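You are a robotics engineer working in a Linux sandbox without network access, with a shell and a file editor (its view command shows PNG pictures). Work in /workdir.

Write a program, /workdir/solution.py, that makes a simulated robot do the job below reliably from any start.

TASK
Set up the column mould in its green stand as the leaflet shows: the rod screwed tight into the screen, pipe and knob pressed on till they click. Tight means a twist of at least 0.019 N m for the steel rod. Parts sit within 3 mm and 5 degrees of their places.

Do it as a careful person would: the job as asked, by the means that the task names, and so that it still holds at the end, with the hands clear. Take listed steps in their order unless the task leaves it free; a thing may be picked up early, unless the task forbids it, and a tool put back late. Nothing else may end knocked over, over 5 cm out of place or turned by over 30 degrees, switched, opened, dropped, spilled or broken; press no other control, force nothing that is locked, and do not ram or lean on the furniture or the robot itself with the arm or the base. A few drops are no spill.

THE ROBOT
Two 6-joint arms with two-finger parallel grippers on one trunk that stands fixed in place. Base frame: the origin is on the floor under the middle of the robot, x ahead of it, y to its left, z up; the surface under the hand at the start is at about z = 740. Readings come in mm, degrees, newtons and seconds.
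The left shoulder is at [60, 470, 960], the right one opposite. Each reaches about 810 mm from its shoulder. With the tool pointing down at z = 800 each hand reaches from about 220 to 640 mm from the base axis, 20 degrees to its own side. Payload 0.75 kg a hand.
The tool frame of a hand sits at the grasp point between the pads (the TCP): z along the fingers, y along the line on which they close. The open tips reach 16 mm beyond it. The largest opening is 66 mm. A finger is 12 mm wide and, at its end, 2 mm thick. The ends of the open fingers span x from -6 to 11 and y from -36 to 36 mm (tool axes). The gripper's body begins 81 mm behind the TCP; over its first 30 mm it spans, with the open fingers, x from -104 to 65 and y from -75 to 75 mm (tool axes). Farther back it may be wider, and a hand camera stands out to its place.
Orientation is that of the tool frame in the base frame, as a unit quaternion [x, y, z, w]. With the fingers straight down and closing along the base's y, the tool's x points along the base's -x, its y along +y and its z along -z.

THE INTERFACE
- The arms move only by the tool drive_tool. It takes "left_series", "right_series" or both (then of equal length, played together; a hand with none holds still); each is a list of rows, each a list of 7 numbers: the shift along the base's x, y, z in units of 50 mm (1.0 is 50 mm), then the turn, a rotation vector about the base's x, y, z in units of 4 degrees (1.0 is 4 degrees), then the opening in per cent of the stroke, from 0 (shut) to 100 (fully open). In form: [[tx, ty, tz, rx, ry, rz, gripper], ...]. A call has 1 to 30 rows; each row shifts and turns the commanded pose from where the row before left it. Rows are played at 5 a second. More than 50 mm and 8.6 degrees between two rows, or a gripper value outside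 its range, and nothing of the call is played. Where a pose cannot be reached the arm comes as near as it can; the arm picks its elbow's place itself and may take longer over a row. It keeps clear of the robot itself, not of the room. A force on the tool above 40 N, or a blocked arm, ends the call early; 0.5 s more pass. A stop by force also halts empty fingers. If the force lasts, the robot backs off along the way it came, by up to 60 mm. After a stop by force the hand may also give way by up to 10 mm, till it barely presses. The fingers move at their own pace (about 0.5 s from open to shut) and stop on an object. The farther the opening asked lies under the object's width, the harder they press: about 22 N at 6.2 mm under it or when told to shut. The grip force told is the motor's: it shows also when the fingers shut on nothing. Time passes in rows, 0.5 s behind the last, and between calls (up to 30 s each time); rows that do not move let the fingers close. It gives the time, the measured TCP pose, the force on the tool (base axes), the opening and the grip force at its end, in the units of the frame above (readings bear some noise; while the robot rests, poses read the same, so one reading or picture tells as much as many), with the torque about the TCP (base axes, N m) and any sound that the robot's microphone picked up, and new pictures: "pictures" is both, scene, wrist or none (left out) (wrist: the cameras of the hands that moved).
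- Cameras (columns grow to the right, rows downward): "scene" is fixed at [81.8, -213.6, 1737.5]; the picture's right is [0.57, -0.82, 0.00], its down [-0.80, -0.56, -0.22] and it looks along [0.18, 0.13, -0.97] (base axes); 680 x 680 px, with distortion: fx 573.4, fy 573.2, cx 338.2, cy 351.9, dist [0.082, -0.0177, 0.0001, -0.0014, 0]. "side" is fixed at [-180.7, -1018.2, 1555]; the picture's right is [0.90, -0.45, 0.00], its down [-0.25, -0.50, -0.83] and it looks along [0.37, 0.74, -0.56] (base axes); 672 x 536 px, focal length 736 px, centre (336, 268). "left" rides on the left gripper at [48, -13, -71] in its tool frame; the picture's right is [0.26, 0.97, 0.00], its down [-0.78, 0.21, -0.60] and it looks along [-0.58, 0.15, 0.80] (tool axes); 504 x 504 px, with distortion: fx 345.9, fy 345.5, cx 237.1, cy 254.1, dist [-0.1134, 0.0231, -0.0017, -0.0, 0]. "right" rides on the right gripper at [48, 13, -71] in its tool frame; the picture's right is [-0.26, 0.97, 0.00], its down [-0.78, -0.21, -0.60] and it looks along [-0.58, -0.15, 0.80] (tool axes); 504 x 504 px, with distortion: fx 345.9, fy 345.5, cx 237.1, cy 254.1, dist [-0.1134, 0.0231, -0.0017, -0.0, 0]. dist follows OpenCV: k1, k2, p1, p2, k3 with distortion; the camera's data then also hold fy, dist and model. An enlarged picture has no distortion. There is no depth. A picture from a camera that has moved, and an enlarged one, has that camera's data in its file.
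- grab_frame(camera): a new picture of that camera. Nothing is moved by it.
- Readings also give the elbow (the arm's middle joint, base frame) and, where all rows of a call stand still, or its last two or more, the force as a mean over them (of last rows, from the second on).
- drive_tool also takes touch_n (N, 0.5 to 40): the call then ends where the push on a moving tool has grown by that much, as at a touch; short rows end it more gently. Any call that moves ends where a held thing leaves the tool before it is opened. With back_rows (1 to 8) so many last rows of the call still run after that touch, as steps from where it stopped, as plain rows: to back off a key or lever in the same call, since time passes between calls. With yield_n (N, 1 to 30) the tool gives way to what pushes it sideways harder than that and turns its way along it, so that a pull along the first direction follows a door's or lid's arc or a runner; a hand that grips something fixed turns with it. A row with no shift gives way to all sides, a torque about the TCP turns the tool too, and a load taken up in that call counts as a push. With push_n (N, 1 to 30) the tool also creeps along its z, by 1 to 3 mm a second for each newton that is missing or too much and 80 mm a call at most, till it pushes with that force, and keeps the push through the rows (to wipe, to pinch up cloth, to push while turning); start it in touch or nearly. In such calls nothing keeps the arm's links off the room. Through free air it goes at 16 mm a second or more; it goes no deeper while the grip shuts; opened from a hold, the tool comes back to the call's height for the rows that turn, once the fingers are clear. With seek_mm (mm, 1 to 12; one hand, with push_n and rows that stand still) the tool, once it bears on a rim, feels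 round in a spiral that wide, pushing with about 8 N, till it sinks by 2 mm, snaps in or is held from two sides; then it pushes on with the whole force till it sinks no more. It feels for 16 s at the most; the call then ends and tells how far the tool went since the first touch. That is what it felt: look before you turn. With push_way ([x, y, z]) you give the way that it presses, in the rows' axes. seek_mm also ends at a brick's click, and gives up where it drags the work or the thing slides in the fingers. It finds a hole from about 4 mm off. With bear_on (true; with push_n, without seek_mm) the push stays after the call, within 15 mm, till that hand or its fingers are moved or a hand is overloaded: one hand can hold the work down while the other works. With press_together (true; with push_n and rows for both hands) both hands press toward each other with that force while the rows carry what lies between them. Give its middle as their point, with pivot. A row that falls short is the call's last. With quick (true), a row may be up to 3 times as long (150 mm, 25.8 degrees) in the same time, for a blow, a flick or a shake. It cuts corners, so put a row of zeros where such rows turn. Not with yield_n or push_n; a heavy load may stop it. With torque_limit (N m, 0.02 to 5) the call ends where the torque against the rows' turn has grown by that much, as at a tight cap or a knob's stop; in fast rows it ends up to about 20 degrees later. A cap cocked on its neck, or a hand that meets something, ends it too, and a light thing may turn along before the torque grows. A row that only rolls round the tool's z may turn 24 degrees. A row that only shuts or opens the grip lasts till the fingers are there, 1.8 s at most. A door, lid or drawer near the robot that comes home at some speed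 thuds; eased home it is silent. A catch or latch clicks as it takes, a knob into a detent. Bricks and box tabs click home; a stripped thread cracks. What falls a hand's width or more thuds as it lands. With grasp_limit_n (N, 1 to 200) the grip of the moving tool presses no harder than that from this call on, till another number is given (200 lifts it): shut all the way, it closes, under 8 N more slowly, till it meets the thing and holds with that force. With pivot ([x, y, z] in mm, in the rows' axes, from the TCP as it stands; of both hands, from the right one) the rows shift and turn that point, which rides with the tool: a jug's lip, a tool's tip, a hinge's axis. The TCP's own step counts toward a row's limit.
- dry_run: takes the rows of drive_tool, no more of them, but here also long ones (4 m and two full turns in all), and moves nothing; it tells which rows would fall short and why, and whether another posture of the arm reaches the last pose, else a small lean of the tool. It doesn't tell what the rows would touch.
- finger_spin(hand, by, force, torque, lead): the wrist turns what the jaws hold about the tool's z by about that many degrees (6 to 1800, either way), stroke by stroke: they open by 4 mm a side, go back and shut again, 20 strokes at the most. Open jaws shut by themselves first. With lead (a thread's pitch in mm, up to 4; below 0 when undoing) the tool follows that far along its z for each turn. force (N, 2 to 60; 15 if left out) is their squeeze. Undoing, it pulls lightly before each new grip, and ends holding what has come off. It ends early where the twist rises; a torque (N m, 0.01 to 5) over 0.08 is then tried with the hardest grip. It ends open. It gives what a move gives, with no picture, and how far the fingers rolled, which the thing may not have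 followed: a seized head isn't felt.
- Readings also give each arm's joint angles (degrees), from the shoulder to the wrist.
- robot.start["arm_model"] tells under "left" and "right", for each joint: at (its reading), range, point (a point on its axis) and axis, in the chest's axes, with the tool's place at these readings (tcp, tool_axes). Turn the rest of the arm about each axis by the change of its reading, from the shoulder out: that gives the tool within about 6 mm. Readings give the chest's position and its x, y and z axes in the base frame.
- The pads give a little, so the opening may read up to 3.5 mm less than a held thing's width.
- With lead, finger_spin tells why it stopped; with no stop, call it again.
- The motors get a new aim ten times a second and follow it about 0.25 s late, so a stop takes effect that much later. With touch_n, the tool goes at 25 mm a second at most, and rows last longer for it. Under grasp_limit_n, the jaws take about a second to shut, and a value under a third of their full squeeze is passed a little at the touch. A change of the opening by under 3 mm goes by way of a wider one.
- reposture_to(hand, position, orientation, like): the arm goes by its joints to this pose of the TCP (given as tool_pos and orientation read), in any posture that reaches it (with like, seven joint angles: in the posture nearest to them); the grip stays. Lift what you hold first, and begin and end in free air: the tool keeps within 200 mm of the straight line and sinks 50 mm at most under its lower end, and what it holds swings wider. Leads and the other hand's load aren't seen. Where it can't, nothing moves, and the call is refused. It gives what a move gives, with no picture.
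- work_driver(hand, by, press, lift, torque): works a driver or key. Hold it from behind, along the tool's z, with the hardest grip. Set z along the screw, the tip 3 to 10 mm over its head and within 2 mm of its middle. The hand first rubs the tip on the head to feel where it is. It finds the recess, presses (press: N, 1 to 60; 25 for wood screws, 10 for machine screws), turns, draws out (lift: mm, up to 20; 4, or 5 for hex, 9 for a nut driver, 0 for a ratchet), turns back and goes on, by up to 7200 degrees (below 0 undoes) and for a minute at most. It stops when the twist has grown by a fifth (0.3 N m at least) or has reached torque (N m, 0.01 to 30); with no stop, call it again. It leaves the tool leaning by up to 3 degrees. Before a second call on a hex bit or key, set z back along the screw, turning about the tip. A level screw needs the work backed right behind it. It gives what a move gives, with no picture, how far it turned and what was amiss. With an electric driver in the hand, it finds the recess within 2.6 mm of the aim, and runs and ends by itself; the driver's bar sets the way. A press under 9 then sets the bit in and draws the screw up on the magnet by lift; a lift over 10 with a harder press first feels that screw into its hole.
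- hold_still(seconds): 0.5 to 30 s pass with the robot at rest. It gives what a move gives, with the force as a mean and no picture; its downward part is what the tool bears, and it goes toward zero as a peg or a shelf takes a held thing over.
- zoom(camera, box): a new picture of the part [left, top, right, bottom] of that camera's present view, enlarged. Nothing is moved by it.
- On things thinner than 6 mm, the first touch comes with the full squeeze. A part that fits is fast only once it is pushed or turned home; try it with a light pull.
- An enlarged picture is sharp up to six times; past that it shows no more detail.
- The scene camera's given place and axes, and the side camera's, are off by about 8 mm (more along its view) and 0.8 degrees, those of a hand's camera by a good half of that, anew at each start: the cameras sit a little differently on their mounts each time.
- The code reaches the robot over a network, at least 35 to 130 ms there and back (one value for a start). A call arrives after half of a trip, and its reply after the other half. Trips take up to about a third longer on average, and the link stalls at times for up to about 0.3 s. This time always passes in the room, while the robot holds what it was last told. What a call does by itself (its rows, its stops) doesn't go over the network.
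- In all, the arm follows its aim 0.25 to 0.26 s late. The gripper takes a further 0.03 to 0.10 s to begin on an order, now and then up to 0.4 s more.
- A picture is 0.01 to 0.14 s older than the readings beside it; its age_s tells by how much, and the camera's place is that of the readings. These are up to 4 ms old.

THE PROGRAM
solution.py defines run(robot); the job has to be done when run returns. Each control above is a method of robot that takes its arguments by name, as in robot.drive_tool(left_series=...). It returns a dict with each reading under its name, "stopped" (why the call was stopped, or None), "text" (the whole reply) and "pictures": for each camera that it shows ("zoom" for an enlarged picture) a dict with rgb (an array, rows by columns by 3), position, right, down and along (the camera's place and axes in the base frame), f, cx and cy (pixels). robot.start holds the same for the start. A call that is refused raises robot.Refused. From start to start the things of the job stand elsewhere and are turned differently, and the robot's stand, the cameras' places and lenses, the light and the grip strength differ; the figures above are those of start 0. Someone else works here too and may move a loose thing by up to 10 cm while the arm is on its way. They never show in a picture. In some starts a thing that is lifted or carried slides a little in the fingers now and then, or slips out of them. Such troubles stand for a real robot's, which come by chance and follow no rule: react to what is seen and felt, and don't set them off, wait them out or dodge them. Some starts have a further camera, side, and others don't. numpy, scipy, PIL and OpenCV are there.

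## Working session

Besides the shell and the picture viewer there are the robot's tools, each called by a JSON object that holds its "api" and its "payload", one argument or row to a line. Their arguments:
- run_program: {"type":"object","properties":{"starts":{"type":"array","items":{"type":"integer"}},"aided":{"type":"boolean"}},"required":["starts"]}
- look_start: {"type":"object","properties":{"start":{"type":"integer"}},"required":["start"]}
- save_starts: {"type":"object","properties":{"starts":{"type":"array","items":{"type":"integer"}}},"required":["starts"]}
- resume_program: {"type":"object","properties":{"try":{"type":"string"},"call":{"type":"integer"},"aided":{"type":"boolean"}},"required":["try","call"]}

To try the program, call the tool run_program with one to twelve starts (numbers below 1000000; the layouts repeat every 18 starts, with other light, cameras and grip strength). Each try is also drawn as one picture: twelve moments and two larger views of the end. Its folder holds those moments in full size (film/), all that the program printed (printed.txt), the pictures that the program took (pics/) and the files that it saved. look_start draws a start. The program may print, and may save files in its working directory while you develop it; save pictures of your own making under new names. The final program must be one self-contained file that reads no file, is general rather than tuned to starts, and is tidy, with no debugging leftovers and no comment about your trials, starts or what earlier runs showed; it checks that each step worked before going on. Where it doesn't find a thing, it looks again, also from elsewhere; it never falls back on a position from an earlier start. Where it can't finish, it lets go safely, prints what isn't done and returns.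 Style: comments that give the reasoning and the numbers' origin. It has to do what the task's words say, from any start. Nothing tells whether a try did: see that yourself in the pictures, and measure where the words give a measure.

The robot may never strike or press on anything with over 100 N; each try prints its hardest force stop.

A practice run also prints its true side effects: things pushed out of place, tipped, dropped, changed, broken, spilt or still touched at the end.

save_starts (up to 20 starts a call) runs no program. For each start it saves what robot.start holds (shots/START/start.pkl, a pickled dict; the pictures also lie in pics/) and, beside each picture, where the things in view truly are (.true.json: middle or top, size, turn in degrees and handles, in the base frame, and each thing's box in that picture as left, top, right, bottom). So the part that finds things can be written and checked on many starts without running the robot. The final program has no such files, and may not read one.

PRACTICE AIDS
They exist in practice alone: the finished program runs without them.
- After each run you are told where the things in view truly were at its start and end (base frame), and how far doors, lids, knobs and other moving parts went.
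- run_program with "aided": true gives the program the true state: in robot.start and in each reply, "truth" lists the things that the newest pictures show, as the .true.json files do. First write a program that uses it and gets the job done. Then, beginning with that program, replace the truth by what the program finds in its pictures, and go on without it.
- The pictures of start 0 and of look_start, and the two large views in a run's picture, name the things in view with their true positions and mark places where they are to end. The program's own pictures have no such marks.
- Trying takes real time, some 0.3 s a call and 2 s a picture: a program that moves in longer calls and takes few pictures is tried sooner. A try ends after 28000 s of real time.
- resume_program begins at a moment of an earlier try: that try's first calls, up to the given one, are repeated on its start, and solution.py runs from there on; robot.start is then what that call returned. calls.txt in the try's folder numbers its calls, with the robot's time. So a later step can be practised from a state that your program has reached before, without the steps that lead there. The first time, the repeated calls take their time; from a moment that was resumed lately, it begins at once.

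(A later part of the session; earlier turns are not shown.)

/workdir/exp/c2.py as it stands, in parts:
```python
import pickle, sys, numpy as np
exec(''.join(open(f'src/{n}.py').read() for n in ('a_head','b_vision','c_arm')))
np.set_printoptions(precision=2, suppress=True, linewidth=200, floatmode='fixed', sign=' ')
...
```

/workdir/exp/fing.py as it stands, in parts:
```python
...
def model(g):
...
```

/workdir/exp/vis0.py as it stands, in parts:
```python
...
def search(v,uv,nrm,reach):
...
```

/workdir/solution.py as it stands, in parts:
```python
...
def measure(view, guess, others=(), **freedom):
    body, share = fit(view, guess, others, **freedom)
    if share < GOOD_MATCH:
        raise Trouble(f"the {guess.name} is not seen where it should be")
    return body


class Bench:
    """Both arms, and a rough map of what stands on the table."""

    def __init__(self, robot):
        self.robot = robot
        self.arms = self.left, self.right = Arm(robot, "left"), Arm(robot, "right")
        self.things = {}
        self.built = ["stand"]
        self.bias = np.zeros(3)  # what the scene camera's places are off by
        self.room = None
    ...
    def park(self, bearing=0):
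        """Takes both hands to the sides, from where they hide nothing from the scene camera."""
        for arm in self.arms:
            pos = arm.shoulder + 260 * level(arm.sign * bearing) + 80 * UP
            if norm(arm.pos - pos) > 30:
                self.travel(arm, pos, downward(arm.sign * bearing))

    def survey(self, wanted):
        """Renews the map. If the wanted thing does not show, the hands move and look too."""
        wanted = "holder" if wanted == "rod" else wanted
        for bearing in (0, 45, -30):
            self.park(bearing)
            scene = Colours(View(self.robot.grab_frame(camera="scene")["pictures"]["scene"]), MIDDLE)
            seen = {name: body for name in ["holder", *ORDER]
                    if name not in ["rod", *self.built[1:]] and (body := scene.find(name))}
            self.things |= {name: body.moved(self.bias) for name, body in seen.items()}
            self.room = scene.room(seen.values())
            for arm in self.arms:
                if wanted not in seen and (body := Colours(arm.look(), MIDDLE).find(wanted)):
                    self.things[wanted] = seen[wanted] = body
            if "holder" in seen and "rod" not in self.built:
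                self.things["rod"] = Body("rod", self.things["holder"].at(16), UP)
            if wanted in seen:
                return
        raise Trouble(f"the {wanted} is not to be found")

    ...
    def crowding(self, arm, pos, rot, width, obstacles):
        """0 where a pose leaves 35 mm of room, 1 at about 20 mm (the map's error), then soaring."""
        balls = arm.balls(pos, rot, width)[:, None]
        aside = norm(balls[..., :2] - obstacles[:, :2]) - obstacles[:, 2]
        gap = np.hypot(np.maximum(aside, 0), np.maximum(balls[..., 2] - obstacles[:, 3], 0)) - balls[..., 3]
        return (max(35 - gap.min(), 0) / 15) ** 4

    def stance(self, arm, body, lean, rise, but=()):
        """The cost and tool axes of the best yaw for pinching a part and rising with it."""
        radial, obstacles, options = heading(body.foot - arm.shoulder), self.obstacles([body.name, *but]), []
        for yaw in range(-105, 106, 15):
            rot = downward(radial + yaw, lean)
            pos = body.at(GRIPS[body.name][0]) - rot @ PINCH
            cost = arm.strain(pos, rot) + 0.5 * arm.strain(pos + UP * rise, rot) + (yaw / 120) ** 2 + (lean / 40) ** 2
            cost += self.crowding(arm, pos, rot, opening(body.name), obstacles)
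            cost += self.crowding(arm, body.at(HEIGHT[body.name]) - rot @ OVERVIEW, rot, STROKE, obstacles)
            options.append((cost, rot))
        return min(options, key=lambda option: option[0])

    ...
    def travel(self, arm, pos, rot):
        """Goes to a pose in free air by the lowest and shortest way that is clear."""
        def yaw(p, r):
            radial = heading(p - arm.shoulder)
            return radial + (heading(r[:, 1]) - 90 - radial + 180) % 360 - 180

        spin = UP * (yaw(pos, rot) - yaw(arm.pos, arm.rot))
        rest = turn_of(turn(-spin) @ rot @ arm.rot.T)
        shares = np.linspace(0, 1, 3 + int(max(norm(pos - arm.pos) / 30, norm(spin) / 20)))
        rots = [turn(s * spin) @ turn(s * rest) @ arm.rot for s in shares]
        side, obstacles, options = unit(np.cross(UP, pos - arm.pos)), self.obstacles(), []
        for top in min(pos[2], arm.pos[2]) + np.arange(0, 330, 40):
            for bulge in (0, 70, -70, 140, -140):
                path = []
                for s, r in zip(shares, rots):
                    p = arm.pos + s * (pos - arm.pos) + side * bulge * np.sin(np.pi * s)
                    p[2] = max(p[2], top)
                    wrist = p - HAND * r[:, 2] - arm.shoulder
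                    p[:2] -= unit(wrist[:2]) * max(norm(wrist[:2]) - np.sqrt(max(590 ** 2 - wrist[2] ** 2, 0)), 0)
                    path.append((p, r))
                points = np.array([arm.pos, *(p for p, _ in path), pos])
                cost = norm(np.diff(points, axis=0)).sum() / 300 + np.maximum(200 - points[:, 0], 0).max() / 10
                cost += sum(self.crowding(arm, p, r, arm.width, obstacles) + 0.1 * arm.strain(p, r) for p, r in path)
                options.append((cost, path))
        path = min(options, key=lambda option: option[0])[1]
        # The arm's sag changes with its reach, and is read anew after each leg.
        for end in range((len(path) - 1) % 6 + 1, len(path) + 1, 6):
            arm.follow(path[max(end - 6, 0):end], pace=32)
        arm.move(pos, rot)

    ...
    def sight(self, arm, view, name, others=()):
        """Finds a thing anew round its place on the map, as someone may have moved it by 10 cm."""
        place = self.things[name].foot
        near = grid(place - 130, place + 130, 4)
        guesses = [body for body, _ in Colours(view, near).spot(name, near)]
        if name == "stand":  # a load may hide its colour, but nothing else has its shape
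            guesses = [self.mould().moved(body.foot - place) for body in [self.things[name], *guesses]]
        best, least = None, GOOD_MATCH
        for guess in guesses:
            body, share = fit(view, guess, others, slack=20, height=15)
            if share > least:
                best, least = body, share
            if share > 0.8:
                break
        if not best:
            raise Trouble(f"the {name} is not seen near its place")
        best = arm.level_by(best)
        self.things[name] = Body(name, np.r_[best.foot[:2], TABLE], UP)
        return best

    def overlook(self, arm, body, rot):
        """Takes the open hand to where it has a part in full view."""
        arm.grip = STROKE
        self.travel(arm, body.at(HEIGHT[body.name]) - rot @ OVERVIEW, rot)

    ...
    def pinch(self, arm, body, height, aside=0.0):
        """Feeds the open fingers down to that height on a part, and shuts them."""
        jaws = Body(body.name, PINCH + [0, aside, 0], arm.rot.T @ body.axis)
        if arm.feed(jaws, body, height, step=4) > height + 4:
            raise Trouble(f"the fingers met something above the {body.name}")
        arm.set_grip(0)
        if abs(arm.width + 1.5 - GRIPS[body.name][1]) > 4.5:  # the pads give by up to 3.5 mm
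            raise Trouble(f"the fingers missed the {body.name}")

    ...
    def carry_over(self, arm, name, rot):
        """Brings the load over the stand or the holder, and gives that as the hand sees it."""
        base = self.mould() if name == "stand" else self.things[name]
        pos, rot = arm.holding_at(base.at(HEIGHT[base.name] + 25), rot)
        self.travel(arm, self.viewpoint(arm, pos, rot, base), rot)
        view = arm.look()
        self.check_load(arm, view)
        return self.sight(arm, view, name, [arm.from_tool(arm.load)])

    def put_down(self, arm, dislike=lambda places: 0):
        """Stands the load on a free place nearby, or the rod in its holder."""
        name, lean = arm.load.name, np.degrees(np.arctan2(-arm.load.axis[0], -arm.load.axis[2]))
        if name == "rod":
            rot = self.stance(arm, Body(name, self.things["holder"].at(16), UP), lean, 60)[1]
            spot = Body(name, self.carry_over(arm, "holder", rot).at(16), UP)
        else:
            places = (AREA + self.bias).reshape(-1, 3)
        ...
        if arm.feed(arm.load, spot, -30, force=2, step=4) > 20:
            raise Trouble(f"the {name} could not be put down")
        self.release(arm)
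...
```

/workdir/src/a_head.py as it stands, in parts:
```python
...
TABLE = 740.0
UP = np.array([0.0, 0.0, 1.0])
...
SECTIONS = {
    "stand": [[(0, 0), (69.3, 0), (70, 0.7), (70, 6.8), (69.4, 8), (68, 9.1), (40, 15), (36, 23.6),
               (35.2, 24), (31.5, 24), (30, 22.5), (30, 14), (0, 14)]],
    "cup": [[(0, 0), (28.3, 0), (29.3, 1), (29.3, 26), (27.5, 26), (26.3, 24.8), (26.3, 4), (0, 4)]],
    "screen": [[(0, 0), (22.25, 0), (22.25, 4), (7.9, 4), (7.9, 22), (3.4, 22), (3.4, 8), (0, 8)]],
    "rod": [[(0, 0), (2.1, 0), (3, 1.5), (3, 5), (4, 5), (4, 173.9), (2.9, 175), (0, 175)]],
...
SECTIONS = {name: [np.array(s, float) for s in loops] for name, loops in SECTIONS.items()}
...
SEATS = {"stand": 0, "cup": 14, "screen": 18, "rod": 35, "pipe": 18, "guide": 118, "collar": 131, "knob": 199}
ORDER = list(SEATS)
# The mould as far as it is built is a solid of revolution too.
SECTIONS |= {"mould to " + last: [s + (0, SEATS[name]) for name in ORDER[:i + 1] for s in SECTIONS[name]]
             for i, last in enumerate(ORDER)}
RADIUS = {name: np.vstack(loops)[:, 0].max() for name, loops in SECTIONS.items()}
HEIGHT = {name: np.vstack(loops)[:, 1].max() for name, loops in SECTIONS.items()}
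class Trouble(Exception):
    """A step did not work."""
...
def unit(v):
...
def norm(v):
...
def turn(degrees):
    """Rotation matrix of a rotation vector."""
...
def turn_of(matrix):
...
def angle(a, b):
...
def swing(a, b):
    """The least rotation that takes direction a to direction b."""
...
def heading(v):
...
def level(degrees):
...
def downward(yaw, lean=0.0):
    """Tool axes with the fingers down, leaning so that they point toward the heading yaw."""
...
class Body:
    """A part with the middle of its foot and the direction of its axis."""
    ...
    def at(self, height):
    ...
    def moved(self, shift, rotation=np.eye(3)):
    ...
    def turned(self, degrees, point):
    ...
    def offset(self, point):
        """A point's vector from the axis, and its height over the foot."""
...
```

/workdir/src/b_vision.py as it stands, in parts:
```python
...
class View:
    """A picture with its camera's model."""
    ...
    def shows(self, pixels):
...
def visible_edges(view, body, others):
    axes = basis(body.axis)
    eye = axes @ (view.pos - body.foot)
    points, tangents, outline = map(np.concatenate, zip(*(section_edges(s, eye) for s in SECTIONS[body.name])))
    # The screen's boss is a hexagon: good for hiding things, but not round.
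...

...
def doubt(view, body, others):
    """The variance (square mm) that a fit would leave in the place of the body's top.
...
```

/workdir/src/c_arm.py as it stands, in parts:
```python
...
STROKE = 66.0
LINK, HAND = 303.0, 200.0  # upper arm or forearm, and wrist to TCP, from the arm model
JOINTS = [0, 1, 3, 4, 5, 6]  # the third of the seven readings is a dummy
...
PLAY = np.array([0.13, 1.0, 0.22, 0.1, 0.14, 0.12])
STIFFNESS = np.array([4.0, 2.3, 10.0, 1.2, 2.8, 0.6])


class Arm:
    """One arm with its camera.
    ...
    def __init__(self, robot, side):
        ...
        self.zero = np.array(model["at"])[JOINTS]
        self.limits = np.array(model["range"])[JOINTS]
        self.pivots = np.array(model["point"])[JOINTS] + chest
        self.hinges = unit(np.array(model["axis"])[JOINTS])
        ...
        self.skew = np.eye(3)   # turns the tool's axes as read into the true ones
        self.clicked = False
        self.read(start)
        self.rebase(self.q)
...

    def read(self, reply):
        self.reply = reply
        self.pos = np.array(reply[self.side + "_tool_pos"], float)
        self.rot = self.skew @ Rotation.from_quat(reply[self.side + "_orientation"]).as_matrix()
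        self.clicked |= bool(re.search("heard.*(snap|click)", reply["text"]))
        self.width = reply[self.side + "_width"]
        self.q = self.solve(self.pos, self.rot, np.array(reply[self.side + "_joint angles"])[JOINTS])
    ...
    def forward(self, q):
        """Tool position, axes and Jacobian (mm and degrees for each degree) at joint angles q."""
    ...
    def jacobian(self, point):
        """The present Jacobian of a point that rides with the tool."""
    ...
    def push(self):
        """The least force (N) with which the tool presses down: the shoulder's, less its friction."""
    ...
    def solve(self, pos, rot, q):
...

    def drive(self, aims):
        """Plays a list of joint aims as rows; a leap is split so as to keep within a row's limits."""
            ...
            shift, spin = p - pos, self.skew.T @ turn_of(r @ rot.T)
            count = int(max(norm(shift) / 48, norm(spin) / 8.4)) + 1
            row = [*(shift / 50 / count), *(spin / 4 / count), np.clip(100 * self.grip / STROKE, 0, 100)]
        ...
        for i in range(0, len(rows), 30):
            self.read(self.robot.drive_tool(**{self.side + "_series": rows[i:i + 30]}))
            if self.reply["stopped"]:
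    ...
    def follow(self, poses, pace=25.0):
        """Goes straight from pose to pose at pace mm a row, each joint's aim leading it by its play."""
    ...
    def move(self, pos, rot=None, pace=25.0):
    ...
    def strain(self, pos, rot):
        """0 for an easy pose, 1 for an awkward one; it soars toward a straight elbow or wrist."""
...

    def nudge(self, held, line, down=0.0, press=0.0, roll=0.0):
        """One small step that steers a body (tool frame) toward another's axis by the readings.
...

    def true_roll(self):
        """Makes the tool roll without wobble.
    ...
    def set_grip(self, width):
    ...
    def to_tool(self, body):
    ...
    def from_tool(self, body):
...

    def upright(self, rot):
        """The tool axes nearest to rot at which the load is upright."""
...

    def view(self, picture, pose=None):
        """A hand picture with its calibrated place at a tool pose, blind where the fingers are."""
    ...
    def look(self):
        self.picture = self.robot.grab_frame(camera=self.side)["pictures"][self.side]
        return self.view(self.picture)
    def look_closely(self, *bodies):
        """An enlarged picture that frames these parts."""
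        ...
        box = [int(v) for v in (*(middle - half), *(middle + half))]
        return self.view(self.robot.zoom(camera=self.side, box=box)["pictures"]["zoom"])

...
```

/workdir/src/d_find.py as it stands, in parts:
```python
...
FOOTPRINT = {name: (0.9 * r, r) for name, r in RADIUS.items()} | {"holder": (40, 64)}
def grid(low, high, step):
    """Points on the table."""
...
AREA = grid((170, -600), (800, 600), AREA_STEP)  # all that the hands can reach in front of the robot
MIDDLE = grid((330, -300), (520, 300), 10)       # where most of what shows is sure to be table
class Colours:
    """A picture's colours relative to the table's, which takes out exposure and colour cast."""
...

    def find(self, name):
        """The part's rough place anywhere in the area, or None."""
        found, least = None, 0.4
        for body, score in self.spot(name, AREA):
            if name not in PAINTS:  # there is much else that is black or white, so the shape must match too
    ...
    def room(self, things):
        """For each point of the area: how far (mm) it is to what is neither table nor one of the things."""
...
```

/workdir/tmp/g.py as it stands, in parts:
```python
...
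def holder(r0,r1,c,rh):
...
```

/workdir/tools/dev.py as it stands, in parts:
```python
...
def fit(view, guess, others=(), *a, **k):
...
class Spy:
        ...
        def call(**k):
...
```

```bash
cd /workdir; mkdir -p old/v5 && cp src/*.py tools/dev.py old/v5/
python3 - <<'EOF'
import re
def sub(path, old, new):
    s = open(path).read()
    assert s.count(old) == 1, (path, old[:60], s.count(old))
    open(path, 'w').write(s.replace(old, new))
def between(path, a, b, new):
    s = open(path).read()
    i = s.index(a); j = s.index(b, i) if b else len(s)
    open(path, 'w').write(s[:i] + new + s[j:])

A, B, C, D, E = ('src/%s.py' % n for n in ('a_head', 'b_vision', 'c_arm', 'd_find', 'e_work'))
between(A, '# The mould as far as it is built', 'RADIUS =', '''# The mould as far as it is built is a solid of revolution too. In finding it, cup, screen and rod
# only count as hiding other edges: their play would pass for a tilt.
STAGES = {"mould to " + last: [(name, loop + (0, SEATS[name])) for name in ORDER[:i + 1] for loop in SECTIONS[name]]
          for i, last in enumerate(ORDER)}
EDGED = SECTIONS | {stage: [loop for name, loop in loops if name not in ("cup", "screen", "rod")]
                    for stage, loops in STAGES.items()}
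SECTIONS |= {stage: [loop for _, loop in loops] for stage, loops in STAGES.items()}
''')
s = open(A).read()
open(A, 'w').write(s + '''
    def takes(self, body, below, aside, tilt):
        """Whether another body's foot is below that height, within so many mm and degrees of the axis."""
        off, height = self.offset(body.foot)
        return height < below and norm(off) < aside and angle(body.axis, self.axis) < tilt

    def seat(self, name):
        """A part as it is to sit in this mould."""
        return Body(name, self.at(SEATS[name]), self.axis)
''')
sub(B, 'for s in SECTIONS[body.name])))', 'for s in EDGED[body.name])))')

sub(C, '''STIFFNESS = np.array([4.0, 2.3, 10.0, 1.2, 2.8, 0.6])
''', '''STIFFNESS = np.array([4.0, 2.3, 10.0, 1.2, 2.8, 0.6])
# What may be added (mm) to a small step's command to make up for friction.
ALLOWANCES = np.random.default_rng(0).normal(size=(20000, 3)) * np.linspace(0, 1, 20000)[:, None] * [3, 3, 5]
''')
sub(C, '        self.limits = np.array(model["range"])[JOINTS]\n', '')
sub(C, '        self.clicked = False\n        self.read(start)', '        self.clicks = 0\n        self.read(start)')
sub(C, '''    def read(self, reply):
''', '''    def call(self, control, **arguments):
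        reply = getattr(self.robot, control)(**arguments)
        self.clicks += bool(re.search("heard.*(snap|click)", reply["text"]))
        return reply

    def read(self, reply):
''')
sub(C, '        self.clicked |= bool(re.search("heard.*(snap|click)", reply["text"]))\n', '')
sub(C, 'self.robot.drive_tool(**{', 'self.call("drive_tool", **{')
sub(C, 'self.robot.grab_frame(camera', 'self.call("grab_frame", camera')
sub(C, 'self.robot.zoom(camera', 'self.call("zoom", camera')
sub(C, 'def drive(self, aims):', 'def drive(self, aims, most_turn=8.4):')
sub(C, 'norm(spin) / 8.4))', 'norm(spin) / most_turn))')
between(C, '    def nudge(self', '    def true_roll', '''    def nudge(self, point, shift):
        """Shifts a point that rides with the tool a little, by the command that friction spoils least.

        The commanded axes stay as they are: they would follow late, and by jumps of half a degree.
        """
        lead = np.clip(1.3 * self.lead, -PLAY, PLAY)  # a joint comes to rest a little within its play
        lead = lead + (shift + ALLOWANCES) @ np.linalg.inv(self.jacobian(np.zeros(3)))[:, :3].T
        error = (lead - np.clip(lead, -PLAY, PLAY)) @ self.jacobian(point)[:3].T - shift
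        shift = shift + ALLOWANCES[np.argmin((error ** 2 + (0.2 * ALLOWANCES) ** 2) @ [1, 1, 0.25])]
        pos, rot, _ = self.forward(self.aim)
        self.drive([self.solve(p, rot, self.aim) for p in np.linspace(pos, pos + shift, 2 + int(norm(shift) / 6))[1:]])

    def pressing(self, point, force):
        """The lead of the joints' aims that presses a point of the tool down with a force (N)."""
        return np.r_[-force * np.degrees(self.jacobian(point)[2, :3]) / 1000 / STIFFNESS[:3], 0, 0, 0]

    def feed(self, point, line, height, force=3.0, step=3.0):
        """Lowers a point of the tool along a body's axis; gives its last height over that body's foot.

        It ends at the height asked, at a click, or pressing with that force (N). It goes down by
        step (mm) at a time, and by less while it is off the axis by over a third of that.
        """
        clicks, lag = self.clicks, 0.0
        miss, now = line.offset(self.pos + self.rot @ point)
        for _ in range(60):
            stalled = lag > 2.5
            if now < height + 0.5 or self.clicks > clicks or self.push() > force + (0 if stalled else 3):
                break
            if stalled:  # take up the play, then press harder by stages: 1.5 N is 2 mm in free air
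                ahead = 0
                more = max(-self.push(), min(0.5 * self.push(), force - self.push())) + 1.5
                self.drive(list(np.linspace(self.aim, self.aim + self.pressing(point, more), 3)[1:]))
            else:
                ahead = min(step * np.clip((step / 3 / (norm(miss) + 1e-6)) ** 2, 0.2, 1), now - height)
                self.nudge(point, -ahead * line.axis - 0.9 * max(norm(miss) - 0.3, 0) * unit(miss))
            last, (miss, now) = now, line.offset(self.pos + self.rot @ point)
            lag = np.clip(lag + 0.7 * ahead - max(last - now, 0), 0, 4)
        return now

    def screw(self, held, line, degrees, force):
        """Rolls a body (tool frame) clockwise about another's axis, pressing down. Gives the mean twist (N m)."""
        twists = []
        for _ in range(int(degrees / 39)):
            body = self.from_tool(held)
            foot = body.foot - 0.5 * line.offset(body.foot)[0]
            rot = turn(-39 * line.axis) @ turn(0.25 * turn_of(swing(body.axis, line.axis))) @ self.rot
            step = self.solve(foot - rot @ held.foot, rot, self.q) - self.q
            step += self.pressing(held.foot, 0.6 * (force - self.push()))
            self.drive(list(self.aim + np.linspace(0, step, 6)[1:]))
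            twists.append(self.reply[self.side + "_torque"][2])
        return np.mean(twists)

    def stir(self, shift, radius):
        """Goes on by a shift, and round that place in a widening spiral."""
        path = [shift * min(i / 2, 1) + level(60 * i) * radius * min(i / 7, 1) for i in range(1, 15)] + [shift]
        self.follow([(self.pos + p, self.rot) for p in path], pace=2)

    def roll_to(self, degrees):
        """Turns the last joint alone, which may go by 24 degrees a row."""
        self.drive([np.r_[self.aim[:5], degrees]] * 2, most_turn=22)

''')
between(C, '    def upright(self', '    def view(self', '''    def holding(self, line, height, rot):
        """The pose, near the axes rot, at which the load stands at a height on a body's axis."""
        rot = swing(rot @ self.load.axis, line.axis) @ rot
        return line.at(height) - rot @ self.load.foot, rot

    def poise(self, line, height):
        """Brings the load there from above, which leaves the joints' friction as a feed needs it."""
        for rise in (12, 0):
            self.move(*self.holding(line, height + rise, self.rot), pace=12)

    def level_by(self, body):
        """Corrects the tool's tilt by a part that stands upright; gives that part anew."""
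        seen, fix = self.to_tool(body), swing(body.axis, UP)
        if norm(turn_of(fix @ self.skew)) < 8:  # a hand is off by up to 6 degrees; beyond, the part leans
            self.skew, self.rot = fix @ self.skew, fix @ self.rot
        return self.from_tool(seen)

''')
sub(D, '''    def find(self, name):
        """The part's rough place anywhere in the area, or None."""''', '''    def find(self, name, places):
        """The part, roughly, if it stands at one of these places."""''')
sub(D, 'self.spot(name, AREA)', 'self.spot(name, places)')
EOF
cat > src/e_work.py <<'EOF'


# ---------------------------------------------------------------- handling

PINCH = np.array([3.0, 0.0, 11.0])       # where the pads bear, in the tool frame
OVERVIEW = np.array([-22.0, 0.0, 90.0])  # likewise a point that the camera sees with room all round
# For each part: the height over its foot at which it is pinched, and its width there.
GRIPS = {"stand": (22.5, 8), "cup": (18, 58.6), "screen": (15, 14), "rod": (155, 8), "pipe": (97, 52),
         "guide": (11, 58.6), "collar": (32, 59), "knob": (14, 28)}
# How far the hand may lean: beyond 50 degrees its camera meets the table. With the screen the
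# fingers must fit in the cup, and with the pipe the palm must pass by the rod.
LEANS = dict.fromkeys(GRIPS, range(0, 51, 5)) | {"screen": range(0, 31, 5), "rod": range(0, 21, 5),
                                                 "pipe": range(25, 51, 5)}
GOOD_MATCH = 0.62  # least share of a fitted outline that must lie on edges


def opening(name):
    return min(STROKE, GRIPS[name][1] + 16)


def measure(view, guess, others=(), **freedom):
    body, share = fit(view, guess, others, **freedom)
    if share < GOOD_MATCH:
        raise Trouble(f"the {guess.name} is not seen where it should be")
    return body


def refine(view, guess, others=(), **freedom):
    """A part as a picture shows it, or as it was known if too little of it shows."""
    body, share = fit(view, guess, others, **freedom)
    return guess if share < GOOD_MATCH else body


class Bench:
    """Both arms, and a rough map of what stands on the table."""

    def __init__(self, robot):
        self.robot = robot
        self.arms = Arm(robot, "left"), Arm(robot, "right")
        self.things = {}
        self.built = ["stand"]
        self.bias = np.zeros(3)  # what the scene camera's places are off by
        self.room = None
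        self.failures = 0        # of the present step

    # ---- the map

    def park(self, bearing=0):
        """Takes both hands to the sides, from where they hide nothing from the scene camera."""
        for arm in self.arms:
            pos = arm.shoulder + 260 * level(arm.sign * bearing) + 80 * UP
            if norm(arm.pos - pos) > 30:
                self.travel(arm, pos, downward(arm.sign * bearing))

    def survey(self, wanted):
        """Renews the map. If the wanted thing does not show, the hands move and look too."""
        wanted = "holder" if wanted == "rod" else wanted
        away = ["rod", *self.built[1:], *(arm.load.name for arm in self.arms if arm.load)]
        for bearing in (0, 45, -30):
            self.park(bearing)
            scene = Colours(View(self.robot.grab_frame(camera="scene")["pictures"]["scene"]), MIDDLE)
            seen = {name: body for name in ["holder", *ORDER] if name not in away and (body := scene.find(name, AREA))}
            self.things |= {name: body.moved(self.bias) for name, body in seen.items()}
            self.room = scene.room(seen.values())
            for arm in self.arms:
                vacant = AREA[self.gaps(AREA, but=wanted) > 0]
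                if wanted not in seen and (body := Colours(arm.look(), MIDDLE).find(wanted, vacant)):
                    self.things[wanted] = seen[wanted] = body
            if "holder" in seen and away.count("rod") == 1:
                self.things["rod"] = Body("rod", self.things["holder"].at(16), UP)
            if wanted in seen:
                return
        raise Trouble(f"the {wanted} is not to be found")

    def gaps(self, places, but=None):
        """How far (mm) it is from places on the table to the nearest thing."""
        return np.min([np.full(places.shape[:-1], np.inf),
                       *(norm(places - b.foot) - FOOTPRINT[b.name][1] for b in self.things.values() if b.name != but)], 0)

    def mould(self):
        return Body("mould to " + self.built[-1], self.things["stand"].foot, UP)

    def obstacles(self, but=None):
        """Upright cylinders (x, y, radius, top), without those on the axis of the body but."""
        bodies = [*self.things.values(), *(self.mould().seat(name) for name in self.built[1:])]
        steps = {"stand": [(70, 12), (40, 24)], "holder": [(64, 16), (18, 48)]}
        return np.array([(0, 0, 0, 0)] + [
            (*body.foot[:2], radius, body.foot[2] + height)
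            for body in bodies if not but or norm((body.foot - but.foot)[:2]) > 25
            for radius, height in steps.get(body.name, [(RADIUS[body.name], HEIGHT[body.name])])])

    # ---- moving about

    def crowding(self, arm, pos, rot, width, obstacles):
        """0 where a pose leaves 35 mm of room, 1 at about 20 mm (the map's error), then soaring."""
        balls = arm.balls(pos, rot, width)[:, None]
        aside = norm(balls[..., :2] - obstacles[:, :2]) - obstacles[:, 2]
        gap = np.hypot(np.maximum(aside, 0), np.maximum(balls[..., 2] - obstacles[:, 3], 0)) - balls[..., 3]
        return (max(35 - gap.min(), 0) / 15) ** 4

    def stance(self, arm, body, lean, rise):
        """The cost and tool axes of the best yaw for pinching a part and rising with it."""
        radial, obstacles, options = heading(body.foot - arm.shoulder), self.obstacles(body), []
        liked = (0, 30, -30)[self.failures % 3]  # after a failure the hand looks from another side
        for yaw in range(-105, 106, 15):
            rot = downward(radial + yaw, lean)
            pos = body.at(GRIPS[body.name][0]) - rot @ PINCH
            cost = arm.strain(pos, rot) + 0.5 * arm.strain(pos + UP * rise, rot)
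            cost += ((yaw - liked) / (50 if liked else 120)) ** 2 + (lean / 40) ** 2
            cost += self.crowding(arm, pos, rot, opening(body.name), obstacles)
            cost += self.crowding(arm, body.at(HEIGHT[body.name]) - rot @ OVERVIEW, rot, STROKE, obstacles)
            options.append((cost, rot))
        return min(options, key=lambda option: option[0])

    def plan(self, start, goal=None, rise=0):
        """The cost, arm and first tool axes of the best way to carry a part."""
        options = []
        for arm in self.arms:
            for lean in LEANS[start.name]:
                cost, rot = self.stance(arm, start, lean, 50)
                options.append((cost + (self.stance(arm, goal, lean, rise)[0] if goal else cost), arm, rot))
        return min(options, key=lambda option: option[0])

    def travel(self, arm, pos, rot):
        """Goes to a pose in free air by the lowest and shortest way that is clear."""
        def yaw(p, r):
            radial = heading(p - arm.shoulder)
            return radial + (heading(r[:, 1]) - 90 - radial + 180) % 360 - 180

        spin = UP * (yaw(pos, rot) - yaw(arm.pos, arm.rot))
        rest = turn_of(turn(-spin) @ rot @ arm.rot.T)
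        shares = np.linspace(0, 1, 3 + int(max(norm(pos - arm.pos) / 30, norm(spin) / 20)))
        rots = [turn(s * spin) @ turn(s * rest) @ arm.rot for s in shares]
        side, obstacles, options = unit(np.cross(UP, pos - arm.pos)), self.obstacles(), []
        for top in min(pos[2], arm.pos[2]) + np.arange(0, 330, 40):
            for bulge in (0, 70, -70, 140, -140):
                path = []
                for s, r in zip(shares, rots):
                    p = arm.pos + s * (pos - arm.pos) + side * bulge * np.sin(np.pi * s)
                    p[2] = max(p[2], top)
                    wrist = p - HAND * r[:, 2] - arm.shoulder
                    p[:2] -= unit(wrist[:2]) * max(norm(wrist[:2]) - np.sqrt(max(590 ** 2 - wrist[2] ** 2, 0)), 0)
                    path.append((p, r))
                points = np.array([arm.pos, *(p for p, _ in path), pos])
                cost = norm(np.diff(points, axis=0)).sum() / 300 + np.maximum(200 - points[:, 0], 0).max() / 10
                cost += sum(self.crowding(arm, p, r, arm.width, obstacles) + 0.1 * arm.strain(p, r) for p, r in path)
                options.append((cost, path))
        path = min(options, key=lambda option: option[0])[1]
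        # The arm's sag changes with its reach, and is read anew after each leg.
        for end in range((len(path) - 1) % 6 + 1, len(path) + 1, 6):
            arm.follow(path[max(end - 6, 0):end], pace=32)
        arm.move(pos, rot)

    def viewpoint(self, arm, pos, rot, body):
        """The place near pos from which the camera best sees a body past fingers and load.

        The way back to pos adds an error of about 3 % of its length, as the tool's yaw is off too.
        """
        options, obstacles = [], self.obstacles(body)
        for back in (0, 25, -25, 50, -50, 80, 110):
            for aside in (0, 45, -45):
                p = pos + back * unit(np.cross(UP, rot[:, 1])) + aside * rot[:, 1]
                cost = doubt(arm.view(arm.picture, (p, rot)), body, [arm.load.moved(p, rot)]) + (0.03 * norm(p - pos)) ** 2
                options.append((cost + self.crowding(arm, p, rot, arm.width, obstacles) + 0.3 * arm.strain(p, rot), p))
        return min(options, key=lambda option: option[0])[1]

    # ---- looking with a hand

    def sight(self, arm, view, name, others=()):
        """Finds a thing anew round its place on the map, as someone may have moved it by 10 cm."""
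        place = self.things[name].foot
        near = grid(place - 130, place + 130, 4)
        guesses = [body for body, _ in Colours(view, near).spot(name, near)]
        if name == "stand":  # a load may hide its colour, but nothing else has its shape
            guesses = [self.mould().moved(body.foot - place) for body in [self.things[name], *guesses]]
        best, least = None, GOOD_MATCH
        for guess in guesses:
            body, share = fit(view, guess, others, slack=20, height=15)
            if share > least:
                best, least = body, share
            if share > 0.8:
                break
        if not best:
            raise Trouble(f"the {name} is not seen near its place")
        best = arm.level_by(refine(arm.look_closely(best), best, others, slack=3, tilt=2))
        self.things[name] = Body(name, np.r_[best.foot[:2], TABLE], UP)
        return best

    def overlook(self, arm, body, rot):
        """Takes the open hand to where it has a part in full view."""
        arm.grip = STROKE
        self.travel(arm, body.at(HEIGHT[body.name]) - rot @ OVERVIEW, rot)

    def check_load(self, arm, view=None, others=()):
        """Measures how the load lies in the fingers: it may have slid, or swung about the pinch. Gives it."""
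        held, best, least = arm.from_tool(arm.load), None, GOOD_MATCH
        if arm.width < GRIPS[held.name][1] - 6:
            raise Trouble(f"the {held.name} slipped out of the fingers")
        view = view or arm.look_closely(held)
        for degrees in (0, 12, -12):
            body, share = fit(view, held.turned(degrees * arm.rot[:, 1], arm.pos + arm.rot @ PINCH), others, slack=6)
            if share > least:
                best, least = body, share
            if share > 0.75:
                break
        if not best:
            raise Trouble(f"the {held.name} is not seen in the fingers")
        arm.load = arm.to_tool(best)
        return best

    # ---- taking and leaving

    def pinch(self, arm, body, jaws=PINCH):
        """Feeds the open fingers down round a part, and shuts them."""
        height, width = GRIPS[body.name]
        if arm.feed(jaws, body, height, step=5) > height + 4:
            raise Trouble(f"the fingers met something above the {body.name}")
        for _ in range(3):
            miss = body.offset(arm.pos + arm.rot @ jaws)[0]
            if norm(miss) > 1.3:
                arm.nudge(jaws, -0.8 * miss)
        arm.set_grip(0)
        if abs(arm.width + 1.5 - width) > 4.5:  # the pads give by up to 3.5 mm
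            raise Trouble(f"the fingers missed the {body.name}")

    def grasp(self, arm, body, rot, others=(), jaws=PINCH):
        """Comes down on a part that has been sighted, looks again and pinches it. Gives it as last seen."""
        arm.grip = opening(body.name)
        arm.move(body.at(HEIGHT[body.name] + 30) - rot @ jaws, rot, pace=15)
        body = measure(arm.look_closely(body), body, others, slack=8)
        rot = swing(UP, body.axis) @ rot
        arm.move(body.at(HEIGHT[body.name] + 15) - rot @ jaws, rot, pace=8)
        self.pinch(arm, body, jaws)
        return body

    def pick(self, arm, name, rot):
        self.overlook(arm, self.things[name], rot)
        if name == "rod":
            others = [self.sight(arm, arm.look(), "holder")]
            body = measure(arm.view(arm.picture), Body(name, others[0].at(16), UP), others, slack=8, height=5)
        else:
            others, body = [], self.sight(arm, arm.look(), name)
        arm.load = arm.to_tool(self.grasp(arm, body, rot, others))
        del self.things[name]
        arm.move(arm.pos + UP * (50 if name == "rod" else 25), pace=8)
        self.check_load(arm)

    def release(self, arm, gap=18):
        arm.load = None
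        arm.set_grip(min(STROKE, arm.width + gap))

    def carry_over(self, arm, name):
        """Brings the load over the stand or the holder, and gives that as the hand sees it."""
        base = self.mould() if name == "stand" else self.things[name]
        top = HEIGHT[base.name] + 28
        _, rot = self.stance(arm, base.seat(arm.load.name), arm.lean(), top - SEATS[arm.load.name])
        pos, rot = arm.holding(base, top, rot)
        self.travel(arm, self.viewpoint(arm, pos, rot, base), rot)
        view = arm.look()
        return self.sight(arm, view, name, [self.check_load(arm, view)])

    def put_down(self, arm, dislike=lambda places: 0):
        """Stands the load on a free place nearby, or the rod in its holder."""
        name = arm.load.name
        if name == "rod":
            spot = Body(name, self.carry_over(arm, "holder").at(16), UP)
            arm.poise(spot, 45)
            arm.feed(arm.load.foot, spot, 20)
            arm.stir(UP * -10, 2.5)  # the shoulder above the thread catches on the hole's edge
        else:
            places = (AREA + self.bias).reshape(-1, 3)
            cost = (np.maximum(RADIUS[name] + 50 - self.room.ravel(), 0) / 12) ** 2 + dislike(places)
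            cost += (np.maximum(RADIUS[name] + 130 - self.gaps(places), 0) / 60) ** 4
            cost += (np.maximum(np.abs(norm((places - arm.shoulder)[:, :2]) - 400) - 100, 0) / 60) ** 2
            spot = Body(name, places[np.argmin(cost + norm(places - arm.pos) / 200)], UP)
            self.travel(arm, *arm.holding(spot, 30, self.stance(arm, spot, arm.lean(), 50)[1]))
            self.check_load(arm)
            arm.poise(spot, 18)
        if arm.feed(arm.load.foot, spot, -30, force=1, step=6) > 20:
            raise Trouble(f"the {name} could not be put down")
        self.release(arm)
        self.things[name] = spot
        arm.move(arm.pos + UP * 50, pace=10)
EOF
python3 - <<'EOF'
p='/workdir/src/c_arm.py'; s=open(p).read()
s=s.replace('''    def holding(self''','''    def lean(self):
        """How far (degrees) the hand leans when its load is upright."""
        return np.degrees(np.arctan2(-self.load.axis[0], -self.load.axis[2]))

    def holding(self''')
open(p,'w').write(s)
EOF
```

```text
(no output)
```

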